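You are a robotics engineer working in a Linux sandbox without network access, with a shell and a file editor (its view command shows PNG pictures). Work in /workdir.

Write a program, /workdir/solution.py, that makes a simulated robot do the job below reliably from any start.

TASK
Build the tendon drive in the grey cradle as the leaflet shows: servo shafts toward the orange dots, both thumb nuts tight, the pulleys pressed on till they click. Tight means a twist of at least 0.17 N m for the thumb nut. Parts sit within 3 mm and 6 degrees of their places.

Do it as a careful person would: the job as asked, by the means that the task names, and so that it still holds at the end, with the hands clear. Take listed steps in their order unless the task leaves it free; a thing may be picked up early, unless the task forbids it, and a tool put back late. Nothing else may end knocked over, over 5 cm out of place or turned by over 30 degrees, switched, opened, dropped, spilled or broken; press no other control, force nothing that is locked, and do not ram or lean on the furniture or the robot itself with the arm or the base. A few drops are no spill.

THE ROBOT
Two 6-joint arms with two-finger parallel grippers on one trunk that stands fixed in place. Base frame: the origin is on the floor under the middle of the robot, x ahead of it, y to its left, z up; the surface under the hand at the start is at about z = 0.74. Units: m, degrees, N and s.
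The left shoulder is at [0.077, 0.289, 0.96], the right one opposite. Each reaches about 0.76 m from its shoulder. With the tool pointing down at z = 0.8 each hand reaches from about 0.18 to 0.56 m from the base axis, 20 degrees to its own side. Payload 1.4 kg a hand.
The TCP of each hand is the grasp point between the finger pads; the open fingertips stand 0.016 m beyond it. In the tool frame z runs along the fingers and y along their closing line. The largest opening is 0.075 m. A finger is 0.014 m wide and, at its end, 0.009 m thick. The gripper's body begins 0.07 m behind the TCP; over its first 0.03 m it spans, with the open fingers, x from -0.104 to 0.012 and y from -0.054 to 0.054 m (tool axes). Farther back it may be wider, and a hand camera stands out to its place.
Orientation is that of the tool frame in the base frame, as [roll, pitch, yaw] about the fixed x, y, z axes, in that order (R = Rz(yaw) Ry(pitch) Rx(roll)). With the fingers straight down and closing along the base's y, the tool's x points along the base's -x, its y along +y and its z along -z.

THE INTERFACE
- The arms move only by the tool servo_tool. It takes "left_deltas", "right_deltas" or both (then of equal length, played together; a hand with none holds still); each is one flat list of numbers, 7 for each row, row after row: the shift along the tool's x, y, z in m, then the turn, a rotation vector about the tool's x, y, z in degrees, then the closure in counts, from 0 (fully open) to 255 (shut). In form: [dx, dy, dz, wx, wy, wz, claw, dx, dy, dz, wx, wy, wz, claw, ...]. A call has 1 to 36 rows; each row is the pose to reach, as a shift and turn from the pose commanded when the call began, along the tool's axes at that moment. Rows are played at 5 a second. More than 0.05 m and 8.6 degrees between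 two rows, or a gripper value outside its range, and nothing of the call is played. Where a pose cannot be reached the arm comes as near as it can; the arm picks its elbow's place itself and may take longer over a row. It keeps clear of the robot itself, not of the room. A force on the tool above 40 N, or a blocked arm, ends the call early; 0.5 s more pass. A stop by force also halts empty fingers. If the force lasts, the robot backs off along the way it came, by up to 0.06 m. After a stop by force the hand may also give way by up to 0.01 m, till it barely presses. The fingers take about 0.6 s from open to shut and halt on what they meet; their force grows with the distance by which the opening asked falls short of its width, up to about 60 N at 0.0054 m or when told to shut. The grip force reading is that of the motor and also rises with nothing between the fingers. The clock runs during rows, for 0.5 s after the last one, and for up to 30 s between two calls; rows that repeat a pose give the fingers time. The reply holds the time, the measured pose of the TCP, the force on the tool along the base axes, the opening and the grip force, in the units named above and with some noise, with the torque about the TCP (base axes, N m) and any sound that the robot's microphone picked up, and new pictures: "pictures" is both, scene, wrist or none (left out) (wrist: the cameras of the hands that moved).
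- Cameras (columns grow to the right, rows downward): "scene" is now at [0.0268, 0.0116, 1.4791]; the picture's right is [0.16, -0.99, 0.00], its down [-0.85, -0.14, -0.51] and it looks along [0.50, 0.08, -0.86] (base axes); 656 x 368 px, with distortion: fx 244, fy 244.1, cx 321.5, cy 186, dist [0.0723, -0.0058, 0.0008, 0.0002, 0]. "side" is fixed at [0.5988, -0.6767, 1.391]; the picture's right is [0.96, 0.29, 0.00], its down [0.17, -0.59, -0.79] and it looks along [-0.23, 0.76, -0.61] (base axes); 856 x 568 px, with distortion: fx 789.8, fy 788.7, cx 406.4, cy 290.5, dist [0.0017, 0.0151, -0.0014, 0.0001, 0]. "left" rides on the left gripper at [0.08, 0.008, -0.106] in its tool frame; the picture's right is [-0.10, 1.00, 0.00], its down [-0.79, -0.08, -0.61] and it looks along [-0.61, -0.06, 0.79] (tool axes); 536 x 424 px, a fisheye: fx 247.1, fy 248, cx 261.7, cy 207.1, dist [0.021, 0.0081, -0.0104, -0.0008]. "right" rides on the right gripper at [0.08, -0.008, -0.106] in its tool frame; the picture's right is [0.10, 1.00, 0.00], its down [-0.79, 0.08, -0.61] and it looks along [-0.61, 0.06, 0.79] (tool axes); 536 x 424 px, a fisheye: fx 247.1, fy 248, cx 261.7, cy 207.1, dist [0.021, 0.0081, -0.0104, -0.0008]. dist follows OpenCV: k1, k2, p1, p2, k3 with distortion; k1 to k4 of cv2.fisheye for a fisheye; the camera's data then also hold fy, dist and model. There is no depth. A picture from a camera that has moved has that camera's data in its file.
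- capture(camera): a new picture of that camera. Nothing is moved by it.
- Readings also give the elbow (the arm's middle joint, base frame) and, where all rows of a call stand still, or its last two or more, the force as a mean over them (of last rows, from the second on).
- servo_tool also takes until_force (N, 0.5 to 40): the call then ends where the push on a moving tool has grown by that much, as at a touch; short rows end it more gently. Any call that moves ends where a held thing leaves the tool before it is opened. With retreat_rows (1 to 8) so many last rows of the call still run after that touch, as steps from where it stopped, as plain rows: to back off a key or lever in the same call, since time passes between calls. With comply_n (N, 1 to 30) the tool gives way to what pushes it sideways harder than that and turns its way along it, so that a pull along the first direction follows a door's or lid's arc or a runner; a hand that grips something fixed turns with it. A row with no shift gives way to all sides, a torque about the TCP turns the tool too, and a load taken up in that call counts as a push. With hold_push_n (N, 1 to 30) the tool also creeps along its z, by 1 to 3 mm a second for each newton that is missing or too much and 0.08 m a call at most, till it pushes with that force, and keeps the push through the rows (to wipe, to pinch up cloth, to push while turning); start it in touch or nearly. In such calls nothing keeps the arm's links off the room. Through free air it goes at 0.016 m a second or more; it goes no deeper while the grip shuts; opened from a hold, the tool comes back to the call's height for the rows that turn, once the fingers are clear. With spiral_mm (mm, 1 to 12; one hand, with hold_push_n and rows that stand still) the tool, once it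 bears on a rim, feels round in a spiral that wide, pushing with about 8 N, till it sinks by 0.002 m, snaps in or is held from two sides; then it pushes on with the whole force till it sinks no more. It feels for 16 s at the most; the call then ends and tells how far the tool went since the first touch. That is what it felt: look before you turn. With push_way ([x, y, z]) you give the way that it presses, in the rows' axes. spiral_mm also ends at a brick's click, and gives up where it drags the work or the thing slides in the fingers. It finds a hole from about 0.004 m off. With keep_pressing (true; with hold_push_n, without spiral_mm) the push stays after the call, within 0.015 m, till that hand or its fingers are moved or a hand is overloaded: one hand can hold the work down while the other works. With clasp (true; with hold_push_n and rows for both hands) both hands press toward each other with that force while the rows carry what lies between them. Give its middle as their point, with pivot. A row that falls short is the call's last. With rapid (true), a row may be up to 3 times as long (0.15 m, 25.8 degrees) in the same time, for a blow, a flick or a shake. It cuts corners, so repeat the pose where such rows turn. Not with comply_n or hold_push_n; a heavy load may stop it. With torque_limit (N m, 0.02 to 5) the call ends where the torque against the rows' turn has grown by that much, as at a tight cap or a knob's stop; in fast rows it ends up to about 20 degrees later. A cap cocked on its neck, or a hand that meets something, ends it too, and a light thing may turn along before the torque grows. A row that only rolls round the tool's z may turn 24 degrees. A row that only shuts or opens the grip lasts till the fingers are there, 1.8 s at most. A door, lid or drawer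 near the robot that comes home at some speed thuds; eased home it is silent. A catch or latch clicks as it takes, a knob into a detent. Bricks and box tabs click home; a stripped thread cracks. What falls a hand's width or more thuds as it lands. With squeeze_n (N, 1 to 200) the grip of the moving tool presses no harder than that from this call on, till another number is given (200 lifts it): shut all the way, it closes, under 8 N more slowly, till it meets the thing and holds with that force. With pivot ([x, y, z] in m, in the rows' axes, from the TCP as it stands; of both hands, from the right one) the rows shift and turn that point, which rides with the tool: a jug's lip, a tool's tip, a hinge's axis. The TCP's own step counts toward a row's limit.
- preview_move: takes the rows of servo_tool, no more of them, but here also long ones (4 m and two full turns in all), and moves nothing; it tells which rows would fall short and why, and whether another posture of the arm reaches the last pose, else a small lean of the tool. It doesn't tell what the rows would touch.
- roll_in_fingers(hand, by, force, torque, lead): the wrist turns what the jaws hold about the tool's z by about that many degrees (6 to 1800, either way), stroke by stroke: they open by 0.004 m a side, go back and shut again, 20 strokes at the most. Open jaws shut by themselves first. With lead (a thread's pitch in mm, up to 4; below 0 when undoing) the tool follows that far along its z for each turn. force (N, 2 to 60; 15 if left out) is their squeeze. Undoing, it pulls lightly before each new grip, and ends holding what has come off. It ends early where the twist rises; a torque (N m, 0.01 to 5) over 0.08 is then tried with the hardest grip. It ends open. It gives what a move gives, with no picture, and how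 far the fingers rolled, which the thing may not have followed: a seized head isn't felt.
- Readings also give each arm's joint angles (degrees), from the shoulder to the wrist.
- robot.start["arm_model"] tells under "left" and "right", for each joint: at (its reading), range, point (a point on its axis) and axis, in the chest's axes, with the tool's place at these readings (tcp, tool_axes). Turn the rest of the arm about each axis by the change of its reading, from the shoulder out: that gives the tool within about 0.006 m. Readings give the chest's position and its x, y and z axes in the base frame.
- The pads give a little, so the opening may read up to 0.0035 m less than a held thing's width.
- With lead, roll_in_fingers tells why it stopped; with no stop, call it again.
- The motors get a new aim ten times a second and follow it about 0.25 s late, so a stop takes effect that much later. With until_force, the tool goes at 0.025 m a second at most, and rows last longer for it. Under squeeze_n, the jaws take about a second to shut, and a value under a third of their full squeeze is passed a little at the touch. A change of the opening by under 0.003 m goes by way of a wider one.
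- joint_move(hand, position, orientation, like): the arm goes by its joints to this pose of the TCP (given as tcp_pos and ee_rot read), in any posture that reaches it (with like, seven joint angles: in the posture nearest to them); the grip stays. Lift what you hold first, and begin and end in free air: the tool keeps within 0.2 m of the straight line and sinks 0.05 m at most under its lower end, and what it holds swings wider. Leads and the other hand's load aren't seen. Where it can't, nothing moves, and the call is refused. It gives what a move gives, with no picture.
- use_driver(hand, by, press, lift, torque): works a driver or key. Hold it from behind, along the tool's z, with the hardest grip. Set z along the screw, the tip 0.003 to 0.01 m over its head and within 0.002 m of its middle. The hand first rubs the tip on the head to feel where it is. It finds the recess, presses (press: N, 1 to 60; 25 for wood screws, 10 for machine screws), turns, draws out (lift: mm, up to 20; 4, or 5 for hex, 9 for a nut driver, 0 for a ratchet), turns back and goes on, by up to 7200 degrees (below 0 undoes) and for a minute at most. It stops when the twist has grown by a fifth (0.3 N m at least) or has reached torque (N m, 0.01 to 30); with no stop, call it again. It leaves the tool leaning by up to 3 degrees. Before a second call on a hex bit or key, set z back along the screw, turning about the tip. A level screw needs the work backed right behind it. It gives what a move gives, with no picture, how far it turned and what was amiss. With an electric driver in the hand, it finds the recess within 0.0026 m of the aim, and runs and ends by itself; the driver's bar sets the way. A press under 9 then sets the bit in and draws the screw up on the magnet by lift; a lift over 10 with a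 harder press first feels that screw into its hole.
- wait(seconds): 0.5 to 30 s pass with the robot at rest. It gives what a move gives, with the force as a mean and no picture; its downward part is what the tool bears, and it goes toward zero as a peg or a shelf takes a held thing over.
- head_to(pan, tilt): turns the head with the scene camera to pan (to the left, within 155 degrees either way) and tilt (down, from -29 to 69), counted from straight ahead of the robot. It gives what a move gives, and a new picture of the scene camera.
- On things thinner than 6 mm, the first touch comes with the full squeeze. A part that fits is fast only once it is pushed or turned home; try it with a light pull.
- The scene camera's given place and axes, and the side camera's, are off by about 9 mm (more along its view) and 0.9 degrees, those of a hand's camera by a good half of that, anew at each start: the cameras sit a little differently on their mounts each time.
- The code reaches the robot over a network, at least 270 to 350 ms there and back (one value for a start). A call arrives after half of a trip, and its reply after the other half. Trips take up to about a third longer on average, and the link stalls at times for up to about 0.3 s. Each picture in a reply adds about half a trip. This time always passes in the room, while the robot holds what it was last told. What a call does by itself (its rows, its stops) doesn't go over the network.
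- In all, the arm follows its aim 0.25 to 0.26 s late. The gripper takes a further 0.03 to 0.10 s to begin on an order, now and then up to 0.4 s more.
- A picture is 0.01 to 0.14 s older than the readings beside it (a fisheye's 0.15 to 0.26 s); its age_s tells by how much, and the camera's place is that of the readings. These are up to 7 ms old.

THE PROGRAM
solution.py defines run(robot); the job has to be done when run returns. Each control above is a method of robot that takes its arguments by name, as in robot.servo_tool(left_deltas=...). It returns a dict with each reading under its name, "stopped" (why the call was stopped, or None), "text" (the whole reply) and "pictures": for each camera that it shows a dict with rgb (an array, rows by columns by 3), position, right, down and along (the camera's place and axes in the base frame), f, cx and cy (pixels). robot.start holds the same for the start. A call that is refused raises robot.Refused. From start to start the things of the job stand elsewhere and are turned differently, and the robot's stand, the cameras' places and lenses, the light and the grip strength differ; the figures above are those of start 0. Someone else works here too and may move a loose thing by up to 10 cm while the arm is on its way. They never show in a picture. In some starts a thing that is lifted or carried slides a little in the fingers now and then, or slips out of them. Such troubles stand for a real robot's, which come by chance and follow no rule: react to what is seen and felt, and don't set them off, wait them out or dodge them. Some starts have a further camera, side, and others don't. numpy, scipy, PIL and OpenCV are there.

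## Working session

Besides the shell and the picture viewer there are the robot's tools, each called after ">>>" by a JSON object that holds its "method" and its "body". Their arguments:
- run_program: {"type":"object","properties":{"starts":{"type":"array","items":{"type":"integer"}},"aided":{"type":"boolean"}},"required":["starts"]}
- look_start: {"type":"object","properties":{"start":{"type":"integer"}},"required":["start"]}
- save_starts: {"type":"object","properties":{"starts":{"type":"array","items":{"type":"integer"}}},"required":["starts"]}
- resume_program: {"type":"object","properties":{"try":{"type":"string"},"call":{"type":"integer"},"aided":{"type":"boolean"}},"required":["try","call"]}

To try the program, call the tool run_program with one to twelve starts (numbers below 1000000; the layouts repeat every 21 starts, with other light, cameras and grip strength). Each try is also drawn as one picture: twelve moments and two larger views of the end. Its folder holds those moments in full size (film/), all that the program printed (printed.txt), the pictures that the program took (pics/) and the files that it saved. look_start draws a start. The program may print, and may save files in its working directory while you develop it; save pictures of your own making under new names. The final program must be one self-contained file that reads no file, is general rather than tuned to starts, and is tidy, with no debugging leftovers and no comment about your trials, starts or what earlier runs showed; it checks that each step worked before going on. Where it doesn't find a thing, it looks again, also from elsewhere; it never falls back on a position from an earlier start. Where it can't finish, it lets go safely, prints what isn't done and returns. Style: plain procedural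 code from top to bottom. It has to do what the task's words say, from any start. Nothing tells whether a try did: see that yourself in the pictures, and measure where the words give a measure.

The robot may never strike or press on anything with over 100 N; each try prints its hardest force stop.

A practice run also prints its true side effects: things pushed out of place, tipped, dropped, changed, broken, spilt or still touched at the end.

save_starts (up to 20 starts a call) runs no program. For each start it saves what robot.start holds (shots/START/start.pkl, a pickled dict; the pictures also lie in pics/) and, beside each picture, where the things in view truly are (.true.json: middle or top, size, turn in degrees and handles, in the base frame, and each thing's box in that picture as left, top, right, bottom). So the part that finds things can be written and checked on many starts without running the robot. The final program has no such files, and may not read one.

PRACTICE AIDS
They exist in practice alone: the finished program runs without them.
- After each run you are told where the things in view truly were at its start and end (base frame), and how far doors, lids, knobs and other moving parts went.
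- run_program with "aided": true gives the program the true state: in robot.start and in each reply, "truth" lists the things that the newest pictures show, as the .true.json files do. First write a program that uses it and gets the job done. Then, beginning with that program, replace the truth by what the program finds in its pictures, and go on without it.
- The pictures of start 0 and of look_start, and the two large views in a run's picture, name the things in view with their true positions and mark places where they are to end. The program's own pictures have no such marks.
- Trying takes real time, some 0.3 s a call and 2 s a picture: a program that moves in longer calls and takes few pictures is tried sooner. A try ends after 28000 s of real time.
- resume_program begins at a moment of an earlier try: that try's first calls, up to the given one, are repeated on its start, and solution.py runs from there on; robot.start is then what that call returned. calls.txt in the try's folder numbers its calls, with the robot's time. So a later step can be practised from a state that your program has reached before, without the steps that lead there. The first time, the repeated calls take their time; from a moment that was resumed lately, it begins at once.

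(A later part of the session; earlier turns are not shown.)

```bash
cd /workdir; cat dev/src/7_handling.py dev/src/8_run.py
```

```text
# ---------------------------------------------------------------- taking and putting parts

LIGHT_GRIP, CARRYING_GRIP, HARDEST_GRIP = 25, 32, 200
IN_FINGERS = (0.7, 0.3, 2.0, 0.5, 1.5, 0.5)
AFTER_TOUCH = (2.0, 0.5, 0.2, 0.5, 1.5, 0.5)
SLID = (100, 0, 0, 0, 300, 0)  # how these spreads grow with a slide
SLIDE = {"servo": 0.017, "plate": 0.009, "nut": 0.009, "pulley": 0.009}  # how far a part can slide and still be held
SINK = {"servo": [0.018], "plate": [0.0165], "nut": [], "pulley": [0.006]}  # how far it sinks into its place, if a picture can tell that


def inspect(job, move):
    """Measures the part of a move and its neighbours with a hand's camera. Gives the part."""
    thing, kind = move["thing"], move["thing"]["kind"]
    if thing.get("perched"):
        return thing
    job["loose"] = without(job["loose"], thing)
    sights = []
    for turn in (0, 70, -70):  # what is not clear from one side is looked at from others
        view = look_at(job, middle_of(thing), move["arm"], frame(turn=yawed(turn)) @ thing["pose"] @ move["approach"])
        sights.append((identify(view, thing, job["built"] + job["loose"], job["drops"].get(kind)) if view else dict(thing, share=0.0), view))
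        found = sights[-1][0]  # dev
        note("  inspect", round(found["share"], 2), mm(middle_of(found) - middle_of(thing)), round(apart(found["pose"], thing["pose"])[1]), found["fall"])  # dev
        view and show("inspect", view, [found], job["built"])  # dev
        if not DOUBTFUL < sights[-1][0]["share"] < SURE:
            break
    found, view = max(sights, key=lambda sight: sight[0]["share"])
    relief = relief_of(job["ground"], job["built"] + job["loose"])
    dropped = kind in job["drops"] and apart(job["drops"][kind], thing["pose"])[0] < 0.2
    if found.get("perched") or dropped and soundness(found, relief) < 0.65:
        found = max([found] + rummage(job, kind, middle_of(thing)), key=lambda each: soundness(each, relief) + 0.1 * (each is not found))
    if found.get("perched") and found["share"] > 0.45:
        job["loose"].append(found)
        return found
    distance, angle = apart(found["pose"], thing["pose"])
    if found["share"] < (DOUBTFUL if distance < 0.008 and angle < 20 else SURE):
        job["in vain"][kind].append(middle_of(thing))
        raise Setback(f"the {kind} is not where it was")
    for other in job["loose"]:
        if other["kind"] == "rest" and kind == "plate" and not other.get("bare"):
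            other["pose"] = raised(found["pose"], -REST_HEIGHT)
        elif other["kind"] != "rest" and apart(other["pose"], found["pose"])[0] < 0.13:
            seen = locate(view, other, job["built"] + job["loose"] + [found], 0.012, 10, ON_TABLE_NEARBY)
            other.update(dict(seen, pose=raised(seen["pose"], (other["pose"] - seen["pose"])[2, 3])) if seen["share"] > 0.7 else {})
    job["loose"].append(dict(found, measured=True))
    return job["loose"][-1]


def measure_load(job, arm, view):
    """Fits the held part in a picture. It may have slid in the fingers; once it has touched the work, it is on that or in it."""
    tool, load = tool_of(arm), arm["load"]
    about = frame(carry(tool, PADS), yawed(yaw_of(tool[:, 1:]) - 90))
    slides = [0, *SINK[load["kind"]]] if load["touched"] else [0, -0.004, *np.arange(0.004, SLIDE[load["kind"]], 0.004)]
    spreads = np.add(AFTER_TOUCH if load["touched"] else IN_FINGERS, np.outer(np.abs(slides), SLID))
    spreads[:, 4] *= 0.25 if load["kind"] in ROUND else 1
    fits = [fit([view], thing_at(load["kind"], raised(tool @ load["taken"], -slide)), job["built"] + job["loose"], about, spread, (4, 3, 2, 2))
            for slide, spread in zip(slides, spreads)]
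    seen = fits[np.argmax([each["share"] - 10 * abs(slide) for each, slide in zip(fits, slides)])]
    change = inv(about) @ seen["pose"] @ inv(tool @ load["taken"]) @ about  # dev
    note("    load", [round(each["share"], 2) for each in fits], mm(change[:3, 3]), np.round(np.degrees(rotvec(change)), 1), "gap", mm(gap_of(arm)), truth_miss(arm, seen))  # dev
    show("load", view, [seen], job["built"])  # dev
    if seen["share"] > 0.3:
        load["pose"] = inv(tool) @ seen["pose"]


def clearance_at(arm, pose):
    """How high over the table the gripper is at a pose."""
    return gripper_at(pose, gap_of(arm))[:, 2].min() - TABLE


def touch_table(arm, pose):
    """Sets the open fingertips lightly on the table under a pose, and trims the arm's readings by that. Gives the change."""
    on_table = raised(pose, -clearance_at(arm, pose))
    steer(arm, on_table, 0.005)
    go(arm, bearing(arm, on_table, 3.5), 0.004)
    change = -clearance_at(arm, tool_of(arm))
    note("    table", mm(-change), arm["reply"][arm["hand"] + "_wrist_force"])  # dev
    if change < -0.0105:
        raise Setback("the hand stopped short of the table")
    arm["trim"] = raised(arm["trim"], change)
    go(arm, raised(tool_of(arm), 0.005))
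    return change


def grips(arm, move):
    """Whether the fingers stand as far apart as the part of a move is wide."""
    return -0.0045 < gap_of(arm) - move["width"] < 0.0015


def within_reach(arm, pose, leeway):
    """The pose, drawn toward the shoulder by up to a leeway if the elbow would be too straight."""
    way = (shoulder_of(arm["hand"]) - pose[:3, 3]) * [1, 1, 0]
    for step in np.arange(0, leeway, 0.0005):
        nearer = frame(step * way / np.linalg.norm(way)) @ pose
        if joints_for(arm["hand"], nearer)[2] > 25 and np.isfinite(strain_at(arm, nearer)):
            return nearer
    raise Setback("the part is out of this grasp's reach")


def take(arm, move, pose):
    """Grips the part that lies at a pose and lifts it. A grasp short of its middle goes a little deeper if the elbow allows."""
    kind, target = move["thing"]["kind"], pose @ move["approach"]
    short = (pose[:3, 3] - carry(target, PADS)) * [1, 1, 0] * (kind in SMALL and not any(move["thing"]["fall"]))
    aims = np.array([frame(step * short / max(np.linalg.norm(short), 0.004)) @ target for step in np.linspace(0, 0.004, 5)])
    aim = aims[np.argmin(strain_at(arm, aims) - 2.0 * np.arange(5))]
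    settle(arm, within_reach(arm, aim, 0.012 if kind == "servo" else 0.005), 0.0012)
    grip(arm, HARDEST_GRIP if kind == "pulley" and move["place"] is not None else CARRYING_GRIP)
    note("  gripped", mm(gap_of(arm)), mm(move["width"]), arm["reply"][arm["hand"] + "_grip_force"], mm((tool_of(arm) - target)[:3, 3]), mm((aim - target)[:2, 3]))  # dev
    if not grips(arm, move):
        raise Setback(f"the fingers missed the {kind}")
    taken = frame((inv(tool_of(arm)) @ target)[:3, 3] * [1, 0, 1]) @ inv(move["grasp"])
    arm["load"] = dict(thing_at(kind, taken), taken=taken, touched=False, opening=move["gap"], origin=move["origin"])
    arm["clicked"] = False
    rise(arm, 0.028, to_hover=True)


def fetch(job, move):
    """Comes down on the part of a move, sighting it from above and from between the fingers, and takes it up."""
    arm, thing, approach = move["arm"], move["thing"], move["approach"]
    job["loose"] = without(job["loose"], thing)
    others, height_spread = job["built"] + job["loose"], 2.5
    make_way(job, arm)
    arm["opening"] = move["gap"]
    travel(arm, hover_over(arm, thing["pose"] @ approach))
    above = look(arm)
    thing = locate(above, thing, others, 0.015, 0)
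    note("  sight", round(thing["share"], 2), mm((thing["pose"] - move["thing"]["pose"])[:3, 3]), truth_miss(arm, thing))  # dev
    show("above", above, [thing], others)  # dev
    if thing["share"] < DOUBTFUL:
        raise Setback(f"the {thing['kind']} is not where it was")
    arm["failed"].append(thing["pose"] @ approach)
    target = within_reach(arm, thing["pose"] @ approach, 0.03)
    settle(arm, raised(target, 0.02), 0.002)
    heights = gripper_at(target, move["gap"])[:, 2] - TABLE
    if heights.min() < 0.005 and GRIPPER[heights.argmin(), 2] > 0 and not thing.get("perched"):
        change = touch_table(arm, target)
        above["pose"], height_spread = raised(above["pose"], change), 0.3 if change > -0.005 else 4  # an early touch may not be the table's
        thing = locate(above, thing, others, 0.008, 0)
    else:
        steer(arm, raised(target, 0.003), 0.008)
    close, about, spread = look(arm), frame(middle_of(thing)), (3, 3, height_spread, 0.01, 0.01, 3)
    before = thing  # dev
    sight = above["pose"][:3, 3] - middle_of(thing)
    shifts = [frame(steps * height_spread / 1e3 * sight / sight[2]) for steps in (0, 1.6, -1.6)]  # the first picture leaves open how far off it is
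    thing = max((fit([above, close], dict(thing, pose=shift @ thing["pose"]), others, shift @ about, spread, WIDE_RADII) for shift in shifts),
                key=lambda seen: seen["share"])
    alone = fit([close], thing, others, about, spread, WIDE_RADII)  # dev
    note("  sight", round(alone["share"], 2), round(thing["share"], 2), mm((alone["pose"] - before["pose"])[:3, 3]), mm((thing["pose"] - before["pose"])[:3, 3]), truth_miss(arm, thing))  # dev
    show("close", close, [thing], others)  # dev
    if len(edges_of(close, thing, others)[0]) > 20 and fit([close], thing, others, about, spread, WIDE_RADII)["share"] < 0.12:
        raise Setback(f"the {thing['kind']} is not where it was")
    for rest in loose_of(job, "rest") if thing["kind"] == "plate" else ():
        rest["bare"] = True
    move["origin"] = thing["pose"] @ approach @ inv(move["grasp"])
    take(arm, move, thing["pose"])
    arm["failed"].pop()


def draw_nearer(job, plate):
    """Hooks the fingers behind one rail of the rest, and draws it a little toward the arm with the plate on it."""
    rest = frame([*plate["pose"][:2, 3], TABLE], yawed((yaw_of(plate["pose"]) + 90) % 180 - 90))
    hooks = rest @ [grasp_at(heading, tilt, (0.046, y), 0.006) for y in (-0.062, 0.062) for heading in range(-20, 21, 10) for tilt in (45, 50)]
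    reliefs, way = reliefs_of(job["ground"], job["built"] + [thing for thing in job["loose"] if thing["kind"] in SMALL]), -rest[:3, 0]
    costs = np.array([costs_at(arm, hooks, 0.003, reliefs) + costs_at(arm, frame(0.056 * way) @ hooks, 0.003, reliefs) for arm in job["arms"]])
    if np.isinf(costs.min()):
        raise Setback("the plate is out of the hands' reach")
    arm, hook = job["arms"][costs.min(1).argmin()], hooks[costs.min(0).argmin()]
    note("  hook", np.round(costs.min(1), 1), mm(hook[:3, 3]), np.round(joints_for(arm["hand"], hook)))  # dev
    make_way(job, arm)
    arm["opening"] = 0.003
    travel(arm, hover_over(arm, hook))
    seen = locate(look(arm), plate, job["built"] + job["loose"], 0.008, 0)
    note("  sight", round(seen["share"], 2), mm((seen["pose"] - plate["pose"])[:3, 3]), truth_miss(arm, seen))  # dev
    if seen["share"] < DOUBTFUL:
        raise Setback("the plate is not where it was")
    steer(arm, seen["pose"] @ inv(plate["pose"]) @ hook, 0.01)
    job["drawn"] = True
    for _ in range(4):
        if apart(tool_of(arm), aim_of(arm))[0] < 0.012:
            go(arm, frame(0.014 * way) @ aim_of(arm), 0.004)
            note("    drawn", mm((tool_of(arm) - aim_of(arm))[:3, 3]), arm["reply"][arm["hand"] + "_wrist_force"])  # dev
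            show("drawn", look(arm), [], [])  # dev
            note([(t["name"], t["centre"], t["yaw"], t["tilt"]) for t in arm["reply"].get("truth", []) if "plate" in t["name"]])  # dev
    go(arm, frame(-0.004 * way) @ tool_of(arm))
    rise(arm, 0.028, to_hover=True)


def holding_at(arm, pose):
    """The tool's pose that has the held part at a pose."""
    return pose @ inv(arm["load"]["pose"])


def let_go(arm, opening):
    """Takes the strain off the arm, opens the fingers and lifts them clear."""
    if arm["load"]:
        go(arm, tool_of(arm))
    arm["load"] = None
    open_to(arm, opening)
    rise(arm, 0.04)


def set_down(job, arm, goal):
    """Lowers the held part over a pose till it or the fingers touch, and lets it go."""
    kind, opening = arm["load"]["kind"], arm["load"]["opening"]
    travel(arm, hover_over(arm, holding_at(arm, goal)))
    measure_load(job, arm, look(arm))
    low = raised(holding_at(arm, goal), max(0, -clearance_at(arm, holding_at(arm, goal))))
    steer(arm, raised(low, 0.008))
    steer(arm, low, 0.005)
    go(arm, bearing(arm, low, 3.5), 0.004)
    note("  set down", mm((load_of(arm)["pose"] - goal)[:3, 3]))  # dev
    let_go(arm, opening)
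    if goal[2, 2] > 0.9:
        job["loose"].append(dict(thing_at(kind, frame(goal[:3, 3], yawed(yaw_of(goal)))), measured=True))
    else:
        job["drops"][kind] = goal
    show("down", look(arm), job["loose"][-1:], [])  # dev


# ---------------------------------------------------------------- fitting parts in the cradle

ENTRY = {"servo": 0.018, "plate": 0.0165, "nut": 0.0117, "pulley": 0.006}  # how high over its place a part first meets the work
HOME = {"servo": 0.009, "plate": 0.0045, "nut": 0.009, "pulley": -0.0015}  # under what height it reads when it is pressed in
PRESS = {"servo": 4, "plate": 5, "nut": 3, "pulley": 19}
PROBES = [(0, 0), (0, 0), (0, 0), (2, 0), (-2, 0), (0, 1.5), (0, -1.5), (4, 0), (-4, 0), (0, 0), (2, 0), (-2, 0)]  # mm along and across the view
OFF_CENTRE = (0, 4)  # where a nut is sure to land on top of its stud
TIGHT = 0.29  # the twist to which the nuts are turned, over that of a free one, in N m


def miss_of(arm, goal):
    """How far the held part lies from a goal."""
    return (load_of(arm)["pose"] - goal)[:3, 3]


def report(arm, goal, tag):  # dev
    note("   ", tag, mm((load_of(arm)["pose"] - goal)[:3, 3]), np.round(np.degrees(rotvec(inv(goal) @ load_of(arm)["pose"])), 1), "F", arm["reply"][arm["hand"] + "_wrist_force"], "click" * arm["clicked"])  # dev


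def insert(job, arm, goal):
    """Lowers the held part into its place and presses it home. Where it lands on the work instead, that
    tells how low it sits in the fingers, and the camera tells how to aim better. A nut is first landed so on purpose."""
    load, lead = arm["load"], np.zeros(3)
    kind, entry = load["kind"], ENTRY[load["kind"]]
    measure_load(job, arm, look_at_work(job, arm))
    steer(arm, holding_at(arm, raised(goal, entry + 0.008)))
    measure_load(job, arm, look_at_work(job, arm))
    for probe in [OFF_CENTRE] * (kind == "nut") + PROBES:
        aim = frame(lead + yawed(yaw_of(tool_of(arm)[:, 1:]) - 90) @ [*probe, 0] / 1e3) @ goal
        settle(arm, holding_at(arm, raised(aim, entry + 0.004)))
        report(arm, goal, "lined")  # dev
        steer(arm, holding_at(arm, raised(aim, entry - 0.003)), 0.003)
        go(arm, bearing(arm, holding_at(arm, raised(aim, entry)), 3), 0.004)
        report(arm, goal, "landed")  # dev
        entered = probe != OFF_CENTRE and miss_of(arm, goal)[2] < entry - 0.003
        pushes = [(aim, PRESS[kind] - 3 * (not entered)), (raised(aim, entry), 2)]  # a part that jams may slide in as the push eases
        for pose, force in pushes if entered or kind == "pulley" else ():
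            go(arm, bearing(arm, holding_at(arm, pose), force), 0.005)
            report(arm, goal, "pressed")  # dev
            if miss_of(arm, goal)[2] < HOME[kind] and np.linalg.norm(miss_of(arm, aim)[:2]) < 0.005 or kind == "pulley" and arm["clicked"]:
                return
        load["taken"] = load["pose"] = inv(tool_of(arm)) @ raised(load_of(arm)["pose"], entry - miss_of(arm, goal)[2])
        load["touched"] = True
        measure_load(job, arm, look_at_work(job, arm))
        report(arm, goal, "stuck")  # dev
        if kind == "pulley" and (arm["clicked"] or miss_of(arm, goal)[2] < entry / 2 and np.linalg.norm(miss_of(arm, goal)[:2]) < 0.004):
            return
        lead = np.clip(-0.5 * miss_of(arm, aim), -0.0012, 0.0012) * [1, 1, 0]
        go(arm, raised(tool_of(arm), 0.009), 0.008)
    raise Setback(f"the {kind} does not go in")


def press_home(arm, move):
    """Presses with the shut fingertips on a pulley that sits on its shaft, till it has clicked and stays so."""
    pose = move["goal"] @ move["grasp"]
    pose = frame(carry(move["goal"], BOUNDS["pulley"]["hi"] * UP) - carry(pose, FINGERTIPS)) @ pose
    open_to(arm, 0.003)
    for force in (14, 18, 22):
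        settle(arm, raised(pose, 0.006))
        go(arm, bearing(arm, pose, force), 0.005)
        note("    thumb", mm((tool_of(arm) - pose)[:3, 3]), arm["reply"][arm["hand"] + "_wrist_force"], arm["clicked"])  # dev
        go(arm, raised(pose, 0.006), 0.008)
        if arm["clicked"]:
            rise(arm, 0.025)
            return
    raise Setback("the pulley does not click")


def turn_gently(arm, begin, axis, degrees, limit):
    """Turns the held nut clockwise in small steps, till the twist stays over a limit or the grip slips. Gives the twists."""
    twists, gap = [], gap_of(arm)
    for angle in range(5, degrees + 1, 5):
        if play(arm, [spun(begin, axis, -angle)] * 3) or gap_of(arm) < gap - 0.0012:
            break
        twists.append(arm["reply"][arm["hand"] + "_torque"][2])
        if len(twists) > 2 and np.median(twists[-3:]) > limit:
            break
    note("    twists", twists, mm(gap), mm(gap_of(arm)), mm(carry(tool_of(arm), PADS) - axis), true_yaw(arm, axis) if limit < 9 else "")  # dev
    return twists


def start_nut(arm, goal):
    """Starts the held nut on its thread, and notes the twist of a nut that runs free."""
    twists = turn_gently(arm, bearing(arm, holding_at(arm, raised(goal, 0.0057)), 2), goal[:3, 3], 35, np.inf)
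    arm["free twist"], arm["load"] = np.median(twists or arm["free twist"]), None


def screw_down(arm, move):
    """Runs the nut down its stud stroke by stroke with a light grip, and tightens it with a hard one."""
    axis, stroke, low = move["goal"][:3, 3], min(round(STROKE_COST / move["ease"]), 210), move["goal"] @ move["grasp"]
    high, angles = raised(low, 0.003), np.linspace(0, -stroke, int(stroke / 22) + 2)
    seated, twists, free = False, [], arm["free twist"]
    for _ in range(4000 // stroke + 10):
        open_to(arm, move["width"] + 0.01)
        turned = (yaw_of(high[:, 1:]) - yaw_of(tool_of(arm)[:, 1:]) + 20) % 360 - 21
        play(arm, [spun(high, axis, angle) for angle in angles[angles > -turned][::-1]], rapid=True)
        settle(arm, low) if seated else steer(arm, high)
        grip(arm, HARDEST_GRIP if seated else LIGHT_GRIP)
        if not grips(arm, move):
            raise Setback("the fingers missed the nut on its stud")
        if seated:
            twists += turn_gently(arm, aim_of(arm), axis, min(stroke, 60), free + TIGHT)
            if np.median(twists[-3:]) > free + TIGHT or len(twists) > 40 and np.median(twists[-9:]) > free + 0.8 * TIGHT:
                return
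            seated = np.mean(twists[-6:]) > free + 0.08
        else:
            seated, twists = play(arm, [spun(high, axis, angle) for angle in angles[1:]], rapid=True, torque_limit=0.15), [0.0] * 2
            note("    stroke", stroke, round(turned), seated, arm["reply"][arm["hand"] + "_torque"][2], mm(gap_of(arm)), mm(carry(tool_of(arm), PADS) - axis))  # dev
    raise Setback("the nut does not come tight")


def seen_in_cradle(job, move):
    """Looks from above for the part of a move at its place, or else over it. Gives it as seen, and whether it sits."""
    arm, kind, goal = move["arm"], move["thing"]["kind"], move["goal"]
    view, others = look_at_work(job, arm), job["built"] + job["loose"]
    fits = [fit([view], thing_at(kind, raised(goal, share * ENTRY[kind])), others, goal, (3, 3, 3, 2, 2, 3), (6, 4, 3, 2)) for share in (0, 0.5, 1)]
    sits = fits[0]["share"] > 0.35 and apart(fits[0]["pose"], goal)[0] < 0.003
    note("  check", [round(seen["share"], 2) for seen in fits], mm((fits[0]["pose"] - goal)[:3, 3]), np.round(np.degrees(rotvec(inv(goal) @ fits[0]["pose"])), 1), truth_miss(arm, thing_at(kind, goal)))  # dev
    show("check", view, fits[:1], job["built"])  # dev
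    return fits[0] if sits else max(fits, key=lambda seen: seen["share"]), sits


def install(job, move):
    """Fits the part of a move in its place, lets it go and looks whether it sits."""
    arm, kind, goal = move["arm"], move["thing"]["kind"], move["goal"]
    if arm["load"]:
        arm["trim"] = np.eye(4)
        travel(arm, raised(holding_at(arm, goal), ENTRY[kind] + 0.025))
    job["begun"] = move
    if arm["load"]:
        insert(job, arm, goal)
    if kind == "nut":
        if arm["load"]:
            start_nut(arm, goal)
        screw_down(arm, move)
    let_go(arm, move["width"] + LOOSE)
    if not seen_in_cradle(job, move)[1]:
        raise Setback(f"the {kind} does not sit in its place")
    if kind == "pulley" and not arm["clicked"]:
        press_home(arm, move)
    job["built"].append(dict(thing_at(kind, goal), place=move["place"]))
    job["begun"] = None


def go_on_with(job, move):
    """Looks again at a place where a fitting went wrong. A part that lies there is taken up and fitted anew,
    unless it is a nut on its stud or a pulley that has clicked home."""
    arm, kind, goal = move["arm"], move["thing"]["kind"], move["goal"]
    make_way(job, arm)
    arm["opening"], arm["trim"], job["begun"] = move["width"] + LOOSE, np.eye(4), None
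    travel(arm, raised(goal @ move["grasp"], 0.04))
    seen, sits = seen_in_cradle(job, move)
    if seen["share"] < 0.3:
        job["drops"][kind], job["in vain"][kind] = goal, []
        raise Setback(f"the {kind} is no longer at its place")
    pose = frame(seen["pose"][:3, 3], goal[:3, :3])
    steer(arm, raised(pose @ move["grasp"], 0.003), 0.015)
    if not (kind == "pulley" and sits and arm["clicked"] or kind == "nut" and np.linalg.norm((pose - goal)[:2, 3]) < 0.003):
        take(arm, dict(move, approach=move["grasp"]), pose)
    install(job, move)


# ---------------------------------------------------------------- the job

def move_next(job, kind):
    """Takes one part of a kind to its place, or a step toward it."""
    if job["begun"]:
        go_on_with(job, job["begun"])
        return
    things = seek(job, kind)
    move = plan_move(job, [thing for thing in things if any(thing["fall"]) or thing.get("perched")][:1] or things)
    for _ in range(2):
        tell(move)  # dev
        arm = move["arm"]
        move = plan_move(job, [inspect(job, move)])
        if move["arm"] is arm:
            break
    tell(move)  # dev
    thing = move["thing"]
    if move["cost"] > LAST_RESORT and kind == "plate" and not job["drawn"] and kind not in job["drops"]:
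        draw_nearer(job, thing)
        return
    if np.isinf(move["cost"]) and kind in SMALL:  # at the end of the reach it is seen at a slant, and may be nearer than it seems
        thing["pose"] = frame((shoulder_of(arm["hand"]) - thing["pose"][:3, 3]) * [0.02, 0.02, 0]) @ thing["pose"]
        move = plan_move(job, [thing])
        tell(move)  # dev
    if np.isinf(move["cost"]):
        raise Setback(f"the {kind} is out of the hands' reach")
    fetch(job, move)
    checkpoint(job, move, "held")  # dev
    if move["place"] is None:
        set_down(job, move["arm"], move["goal"])
    else:
        install(job, move)


def recover(job, arm):
    """Frees a hand after a setback. A part that it still holds goes back to where it came from."""
    load = arm["load"]
    if load and gap_of(arm) > 0.01:
        job["begun"] = None
        rise(arm, 0.03)
        set_down(job, arm, load["origin"])
    else:
        if load:
            job["drops"][load["kind"]], job["in vain"][load["kind"]] = load_of(arm)["pose"], []
        arm["load"] = None
        let_go(arm, max(0.035, gap_of(arm) + 0.01) if gap_of(arm) < 0.06 else 0.075)
        show("setback", look(arm), [], [])  # dev


def attempt(job, step, *arguments):
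    """Does a step; after a setback, frees the hands. Tells whether the step worked."""
    try:
        step(job, *arguments)
        return True
    except (Setback, job["robot"].Refused) as setback:
        print(setback)
        note("SETBACK", setback)  # dev
    for _, arm in itertools.product(range(3), job["arms"]):
        try:
            if not arm["parked"]:
                recover(job, arm)
                park(arm)
        except (Setback, job["robot"].Refused) as setback:
            print(setback)
            note("SETBACK", setback)  # dev
    return False


def build(job):
    """Fits the parts in the leaflet's order; it stops at a kind of part that fails time after time."""
    for kind in PLACES:
        worked = []
        while missing(job, kind) and len(worked) < 30 and worked[-7:] != [False] * 7:
            checkpoint(job, None, kind)  # dev
            worked.append(attempt(job, move_next, kind))
        if missing(job, kind):
            break
    attempt(job, make_way)
    checkpoint(job, None, "end")  # dev


def run(robot):
    job = {"robot": robot, "arms": [new_arm(robot, hand) for hand in SIDE], "built": [], "loose": [],
           "ground": np.zeros(GRID.shape[:2], np.float32), "drops": {}, "drawn": False, "begun": None, "in vain": {kind: [] for kind in PLACES}}
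    if attempt(job, calibrate) or attempt(job, calibrate):
        build(job)
    undone = [f"{len(missing(job, kind))} x {kind}" for kind in PLACES if missing(job, kind)]
    print("Not done: " + ", ".join(undone) if undone else "The tendon drive is built.")
```

```bash
cd /workdir; cat dev/src/4_planning.py; python3 dev/build.py; python3 tmp/t81.py
```

```text
# ---------------------------------------------------------------- choosing grasps

def gripper_points():
    """Points on the gripper, its camera and the wrist in mm: x, y, z, and how far each moves with the opening."""
    points = []
    for z in range(16, -45, -4):
        front, thick = np.interp(-z, (-16, -1, 19, 36, 45), (-6, -16, -32, -49, -62)), np.interp(-z, (-16, 12, 35, 50), (8, 9, 16, 22))
        points += itertools.product(np.linspace(front, 7.5, int(-front / 7) + 3), (0, thick), [z])
    points += itertools.product(np.linspace(-100, 8, 8), (0, 12, 25), [-45])
    fingers = [(x, y * side, z, side / 2) for x, y, z in points for side in (-1, 1)]
    body = itertools.product(np.linspace(-104, 12, 6), np.linspace(-54, 54, 6), [-70], [0])
    camera = [(x, y, z, 0) for x, z in ((70, -113), (80, -106), (86, -101), (97, -116), (107.5, -131.5)) for y in range(-21, 22, 7)]
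    wrist = itertools.product((-80, -8), (-36, 36), [-195], [0])
    return np.array([*fingers, *body, *camera, *wrist], float)


GRIPPER = gripper_points()
HEADROOM = 0.006 * (GRIPPER[:, 2] < -44)  # kept over things by the points that are far from the fingertips
PADS, FINGERTIPS = np.array([0, 0, 0.008]), np.array([0.005, 0, 0.016])
MARGINS = (2, 4, 7, 12, 20)  # room beside the gripper, in mm
LAST_RESORT = 1000
CRAMPED = (np.inf, 2 * LAST_RESORT, 9, 5, 2.5, 1, 0)  # the cost of hitting a thing, of brushing it, and of having each of the margins
HOVER, LOOSE = 0.055, 0.007
STAND_FRONT, STAND_TOP = 0.185, 0.885  # the robot's own stand
STROKE_COST = 600  # for a nut, this over the length of its strokes
TIPPING = 80  # by how much a fallen part is turned toward upright in one move
FAR_GRASPS = (  # for round parts at the end of the reach: tilt, the fingertips' height and how short of the middle the pads are in mm, cost
    (53, 2, 2, 7), (55, 2, 2, 8), (56, 3, 4, 10), (53, 6, 3, 11), (57, 5, 4, 13), (50, 8, 4, 14), (54, 8.5, 4, 16), (58, 8, 4, 17))
SPINS = np.array([frame(turn=yawed(angle)) for angle in range(0, 360, 10)])


def gripper_at(poses, gap):
    """The gripper's points for a tool pose, or for a stack of them."""
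    points = GRIPPER[:, :3] / 1e3 + np.outer(GRIPPER[:, 3], [0, gap, 0])
    return points @ np.swapaxes(poses[..., :3, :3], -1, -2) + poses[..., None, :3, 3]


def grasp_at(heading, tilt, place, lowest, roll=0.0):
    """The tool's pose on a thing, with the pads at a place and their lowest corner at a height."""
    turn = tool_turn(heading, tilt, roll)
    return frame([*(place - (turn @ PADS)[:2]), lowest - 0.016 * turn[2, 2] + 0.007 * abs(turn[2, 0])], turn)


@functools.cache
def grasps_for(kind, fall):
    """For each way to hold a part: the tool's pose on it, the skew with which the tool comes to it, the width there,
    the opening to come with, the cost, and whether the part can be fitted so or only be put somewhere better."""
    if any(fall):
        lie, size = lying(kind, fall), BOUNDS[kind]["hi"] * [2, 2, 1]
        *place, height = carry(lie, [0, 0, 0.0287 if kind == "servo" else 0.007])
        ways = [(fall[0], size[0 if fall[0] else 1])] + [(90, size[2])] * (fall == ON_EDGE)
        rows = [(inv(lie) @ grasp_at(heading + turn, tilt, place, max(0.002, height - 0.011, tilt / 1e3 - 0.051)), 0, width, width + 0.014,
                 abs(tilt - 10) / 20, False) for turn, width in ways for heading in (0, 180) for tilt in np.arange(-32, 59, 3)]
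        rows += [(inv(lie) @ grasp_at(heading, tilt, carry(lie, [-0.009, 0, 0.0192])[:2], 0.004), 0, 0.036, 0.048, 5, False)
                 for heading in (0, 180) for tilt in range(-20, 21, 10) if fall[0]]
    elif kind == "servo":
        rows = [(grasp_at(heading, tilt, (0, 0), 0.0215), 0, 0.0196, 0.034, tilt / 12, tilt <= 35) for heading in (0, 180) for tilt in range(0, 56, 5)]
        rows += [(grasp_at(heading, tilt, (0, 0), 0.0215), 0, 0.054, 0.068, 3 + tilt / 12, False) for heading in (90, 270) for tilt in range(0, 56, 5)]
        rows += [(grasp_at(90 - 90 * end, 55, (-0.012 * end, 0), 0.0215), skew, 0.0196, 0.04, 9 + abs(skew) / 3, False)
                 for end in (-1, 1) for skew in (-14, 0, 14)]
    elif kind == "plate":
        levels = [(-0.004, 0, 0), (0.0001, 0, 1), (-0.002, -12, 30), (-0.002, 12, 30)]
        levels += [(-0.005 - abs(roll) / 12e3, roll, abs(roll) / 2) for roll in (-12, -8, -4, 4, 8, 12)]
        rows = [(grasp_at(90 * end, tilt, (0, along / 1e3), lowest, roll), 0, 0.0468, 0.06,
                 cost + tilt ** 2 / 500 + abs(along) / 10 + 10 * (abs(along) == 90), tilt <= 40 and abs(along) <= 40 and cost < 30)
                for end in (-1, 1) for tilt in range(-20, 51, 10) for along in (*range(-40, 41, 10), -84 * end, -90, 90) for lowest, roll, cost in levels]
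    else:
        width, lowest = 2 * BOUNDS[kind]["hi"][0], 0.003 if kind == "nut" else 0.002
        rows = [(grasp_at(0, tilt, (0, 0), lowest), 0, width, width + 0.014, tilt / 8, tilt <= 30) for tilt in range(0, 51, 5)]
        rows += [(frame(turn=yawed(heading)) @ grasp_at(0, tilt, (-short / 1e3, 0), low / 1e3), 0, width, width + 0.014, cost, False)
                 for tilt, low, short, cost in FAR_GRASPS for heading in (0, 5)]
    grasps = dict(zip(("pose", "skew", "width", "gap", "cost", "fits"), map(np.array, zip(*rows))))
    return dict(grasps, approach=np.array([spun(pose, carry(pose, PADS), skew) for pose, skew in zip(grasps["pose"], grasps["skew"])]))


def cells_of(points):
    return ((points[..., :2] - GRID[0, 0, :2] + STEP / 2) * 1e3)[..., ::-1]


def relief_of(ground, things):
    """A map of the height of all that stands on the table, a pixel to a mm."""
    heights = cv2.resize(ground, None, fx=STEP * 1e3, fy=STEP * 1e3, interpolation=cv2.INTER_NEAREST)
    solids = [carry(thing["pose"], outline([shape], np.ones(3), 0.002)[0]) for thing in things for shape in SHAPES[thing["kind"]]]
    for points in sorted(solids, key=lambda points: points[:, 2].max()):
        cv2.fillConvexPoly(heights, cv2.convexHull(np.rint(cells_of(points)).astype(np.int32)), points[:, 2].max() - TABLE)
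    return heights


def reliefs_of(ground, things):
    """That map a little too low, and then a little too high and widened by each of the margins."""
    heights = relief_of(ground, things)
    reliefs, heights = [heights - 0.003], np.where(heights > 0.001, heights + 0.002, heights)
    for growth in np.diff((0, *MARGINS)):
        heights = cv2.dilate(heights, cv2.getStructuringElement(cv2.MORPH_ELLIPSE, (2 * growth + 1, 2 * growth + 1)))
        reliefs.append(heights)
    return reliefs


def strain_at(arm, poses):
    """The cost of poses to the joints: infinite beyond a limit, and high where the elbow is so straight that the arm wobbles."""
    joints = joints_for(arm["hand"], poses)
    room = np.minimum(joints - np.maximum(LOW, LOW + arm["offsets"]), HIGH + arm["offsets"] - joints).min(-1)
    return np.where(room > 0, 3 / (1 + np.abs(room) / 4) + np.interp(joints[..., 2], (22, 28, 32, 38, 46), (40, 14, 6, 2.5, 0)), np.inf)


def costs_at(arm, poses, gaps, reliefs, hover=HOVER):
    """How ill the tool comes down to each of a stack of poses; infinite where it can't."""
    costs = (strain_at(arm, poses) + strain_at(arm, raised(poses, hover))) / 2
    for failed in arm["failed"]:
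        costs += 4 * (np.abs((poses - failed) * [1, 1, 1, 15]).max((-1, -2)) < 0.3)
    gaps = np.broadcast_to(gaps, costs.shape)
    for gap in np.unique(gaps):
        some = np.isfinite(costs) & (gaps == gap)
        points = gripper_at(poses[some], gap)
        cells = cells_of(points)
        heights = np.where((points[..., 0] < STAND_FRONT) & (points[..., 2] < STAND_TOP), -1, points[..., 2] - TABLE)
        heights = np.maximum(heights - HEADROOM, np.minimum(heights, 0.001))
        costs[some] += np.take(CRAMPED, sum((heights > pixels_at(relief, cells)).all(-1) for relief in reliefs))
    return costs


def grasp_costs(arm, kind, pose, tools, gaps, reliefs, hover=HOVER):
    """The costs of the tool's poses on a part, by grasp and by spin; only round parts have more than one spin."""
    spins = SPINS if kind in ROUND else SPINS[:1]
    return costs_at(arm, pose @ spins @ tools[:, None], gaps[:, None], reliefs, hover)


def longest_stroke(costs):
    """The spin at which the longest clockwise run of possible spins begins, and its length in degrees."""
    runs = [np.argmax(np.isinf(np.roll(costs[::-1], first + 1))) for first in range(len(costs))]
    return int(np.argmax(runs)), 10 * (max(runs) - 1)


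def fitting_costs(arm, kind, pose, reliefs):
    """Like grasp_costs, for putting a part in its place in the cradle; a nut needs room for long strokes."""
    grasps = grasps_for(kind, UPRIGHT)
    costs = grasp_costs(arm, kind, pose, grasps["pose"], grasps["width"] + LOOSE, reliefs, 0.04) + np.where(grasps["fits"], 0, np.inf)[:, None]
    for row in costs if kind == "nut" else ():
        first, length = longest_stroke(np.where(row < 8, row, np.inf))
        row[:] = np.inf
        row[first] = STROKE_COST / length if length >= 40 else np.inf
    return costs


def best_move(arm, thing, picking, goal, placing):
    """The cheapest grasp to take a thing to a goal with, given the costs at both ends."""
    grasps = grasps_for(thing["kind"], thing["fall"])
    totals = picking.min(1) + placing.min(1) + grasps["cost"]
    best = totals.argmin()
    return {"arm": arm, "thing": thing, "cost": totals[best], "width": grasps["width"][best], "gap": grasps["gap"][best],
            "grasp": grasps["pose"][best], "approach": SPINS[picking[best].argmin()] @ grasps["approach"][best],
            "goal": goal @ SPINS[placing[best].argmin()], "place": None, "ease": placing[best].min()}


def room_at(job, points):
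    """How far points lie from the bounds of the bare table."""
    room = cv2.distanceTransform((job["ground"] == 0).astype(np.uint8), cv2.DIST_L2, 5) * STEP
    return pixels_at(room, cells_of(points) / (STEP * 1e3) - 0.5)


def brink_cost(job, points):
    """The cost of putting a part down at points near the table's edge."""
    return np.interp(room_at(job, points), (0.03, 0.07, 0.13), (12, 4, 0))


def free_spots(job, kind, fall, reliefs):
    """Some poses for a part on the bare table, clear of all else, from those near the cradle and well inside the edge.
    One that is not upright may roll, and keeps farther from that."""
    spots = GRID[::8, ::8][room_at(job, GRID[::8, ::8]) > (0.06 if any(fall) else 0.03)]
    distances = np.linalg.norm(spots - job["built"][0]["pose"][:3, 3] + [0.1, 0, 0], axis=1)
    spots = spots[distances < 0.45][np.argsort((distances + 0.02 * brink_cost(job, spots))[distances < 0.45])]
    poses = np.array([frame(spot) for spot in spots])[:, None] @ SPINS[::3] @ lying(kind, fall)
    points = points_of(thing_at(kind, np.eye(4)))[::3] @ np.swapaxes(poses[..., :3, :3], -1, -2) + poses[..., None, :3, 3]
    poses = poses[~pixels_at(reliefs[-1], cells_of(points)).any(-1)][:900]
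    return poses[::11 if len(poses) > 500 else 5 if len(poses) > 200 else 1]


def plan_move(job, things):
    """The best next move for one of some like things: to its place, or toward upright if it has fallen over,
    or else to a spot from which that can be done."""
    arms, kind, fall = job["arms"], things[0]["kind"], things[0]["fall"]
    standing = without(job["loose"], things[0]) if things[0].get("perched") else job["loose"]
    grasps, reliefs = grasps_for(kind, fall), reliefs_of(job["ground"], job["built"] + standing)

    def picking_at(pose, reliefs):
        return {arm["hand"]: grasp_costs(arm, kind, pose, grasps["approach"], grasps["gap"], reliefs) for arm in arms}

    def placing_at(arm, pose):
        play_room = REST_HEIGHT if kind == "plate" else 0.004 * any(fall)
        return grasp_costs(arm, kind, raised(pose, play_room), grasps["pose"], grasps["gap"], reliefs)

    def direct_move(thing, picking):
        return min((dict(best_move(arm, thing, picking[arm["hand"]], goal, placing), place=number)
                    for arm, number, goal, placing in ends), key=lambda move: move["cost"])

    if any(fall):
        tipped = np.multiply(fall, max(0, 1 - TIPPING / np.linalg.norm(fall)))
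        ends = [(arm, None, goal, placing_at(arm, goal) + brink_cost(job, goal[:3, 3]))
                for goal in free_spots(job, kind, tipped, reliefs) for arm in arms]
    else:
        goals = {number: job["built"][0]["pose"] @ place for number, place in missing(job, kind).items()}
        ends = [(arm, number, goal, fitting_costs(arm, kind, goal, reliefs)) for number, goal in goals.items() for arm in arms]
    starts = [(thing, picking_at(thing["pose"], reliefs_of(job["ground"], job["built"] + without(job["loose"], thing)))) for thing in things]
    best = min((direct_move(thing, picking) for thing, picking in starts), key=lambda move: move["cost"])
    for pose in free_spots(job, kind, fall, reliefs) if best["cost"] > 13 else ():
        onward = direct_move(thing_at(kind, pose, fall), picking_at(pose, reliefs))["cost"] + 6 + brink_cost(job, pose[:3, 3])
        for arm in arms if onward < best["cost"] else ():
            placing = placing_at(arm, pose)
            for thing, picking in starts:
                move = best_move(arm, thing, picking[arm["hand"]], pose, placing)
                best = min(best, dict(move, cost=move["cost"] / 2 + onward), key=lambda move: move["cost"])
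    return best
{'position': [0.0322, 0.0001, 1.4837], 'right': [0.0017, -1.0, 0.0], 'down': [-0.8289, -0.0014, -0.5594], 'along': [0.5594, 0.001, -0.8289], 'f': 233.7, 'cx': 321.5, 'cy': 186.0, 'fy': 233.8, 'dist': [0.0723, -0.0058, 0.0008, 0.0002, 0], 'model': 'radial', 'age_s': 0.026}
0.3552360069913785 [0.527  0.1566 0.74  ]
[([518.0, -48.0, 748.0], np.float64(0.78)), ([556.0, 315.0, 748.0], np.float64(0.64)), ([406.0, 121.0, 748.0], np.float64(0.58))]
cand [[540.0, 304.0], [396.0, 120.0], [572.0, 228.0]]
[([549.0, 314.0, 747.0], np.float64(0.96))]
cand [[396.0, 120.0], [536.0, 304.0], [572.0, 228.0]]
[([549.0, 314.0, 747.0], np.float64(0.96))]
cand [[396.0, 120.0], [536.0, 304.0], [572.0, 228.0]]
[([549.0, 314.0, 747.0], np.float64(0.96))]
```

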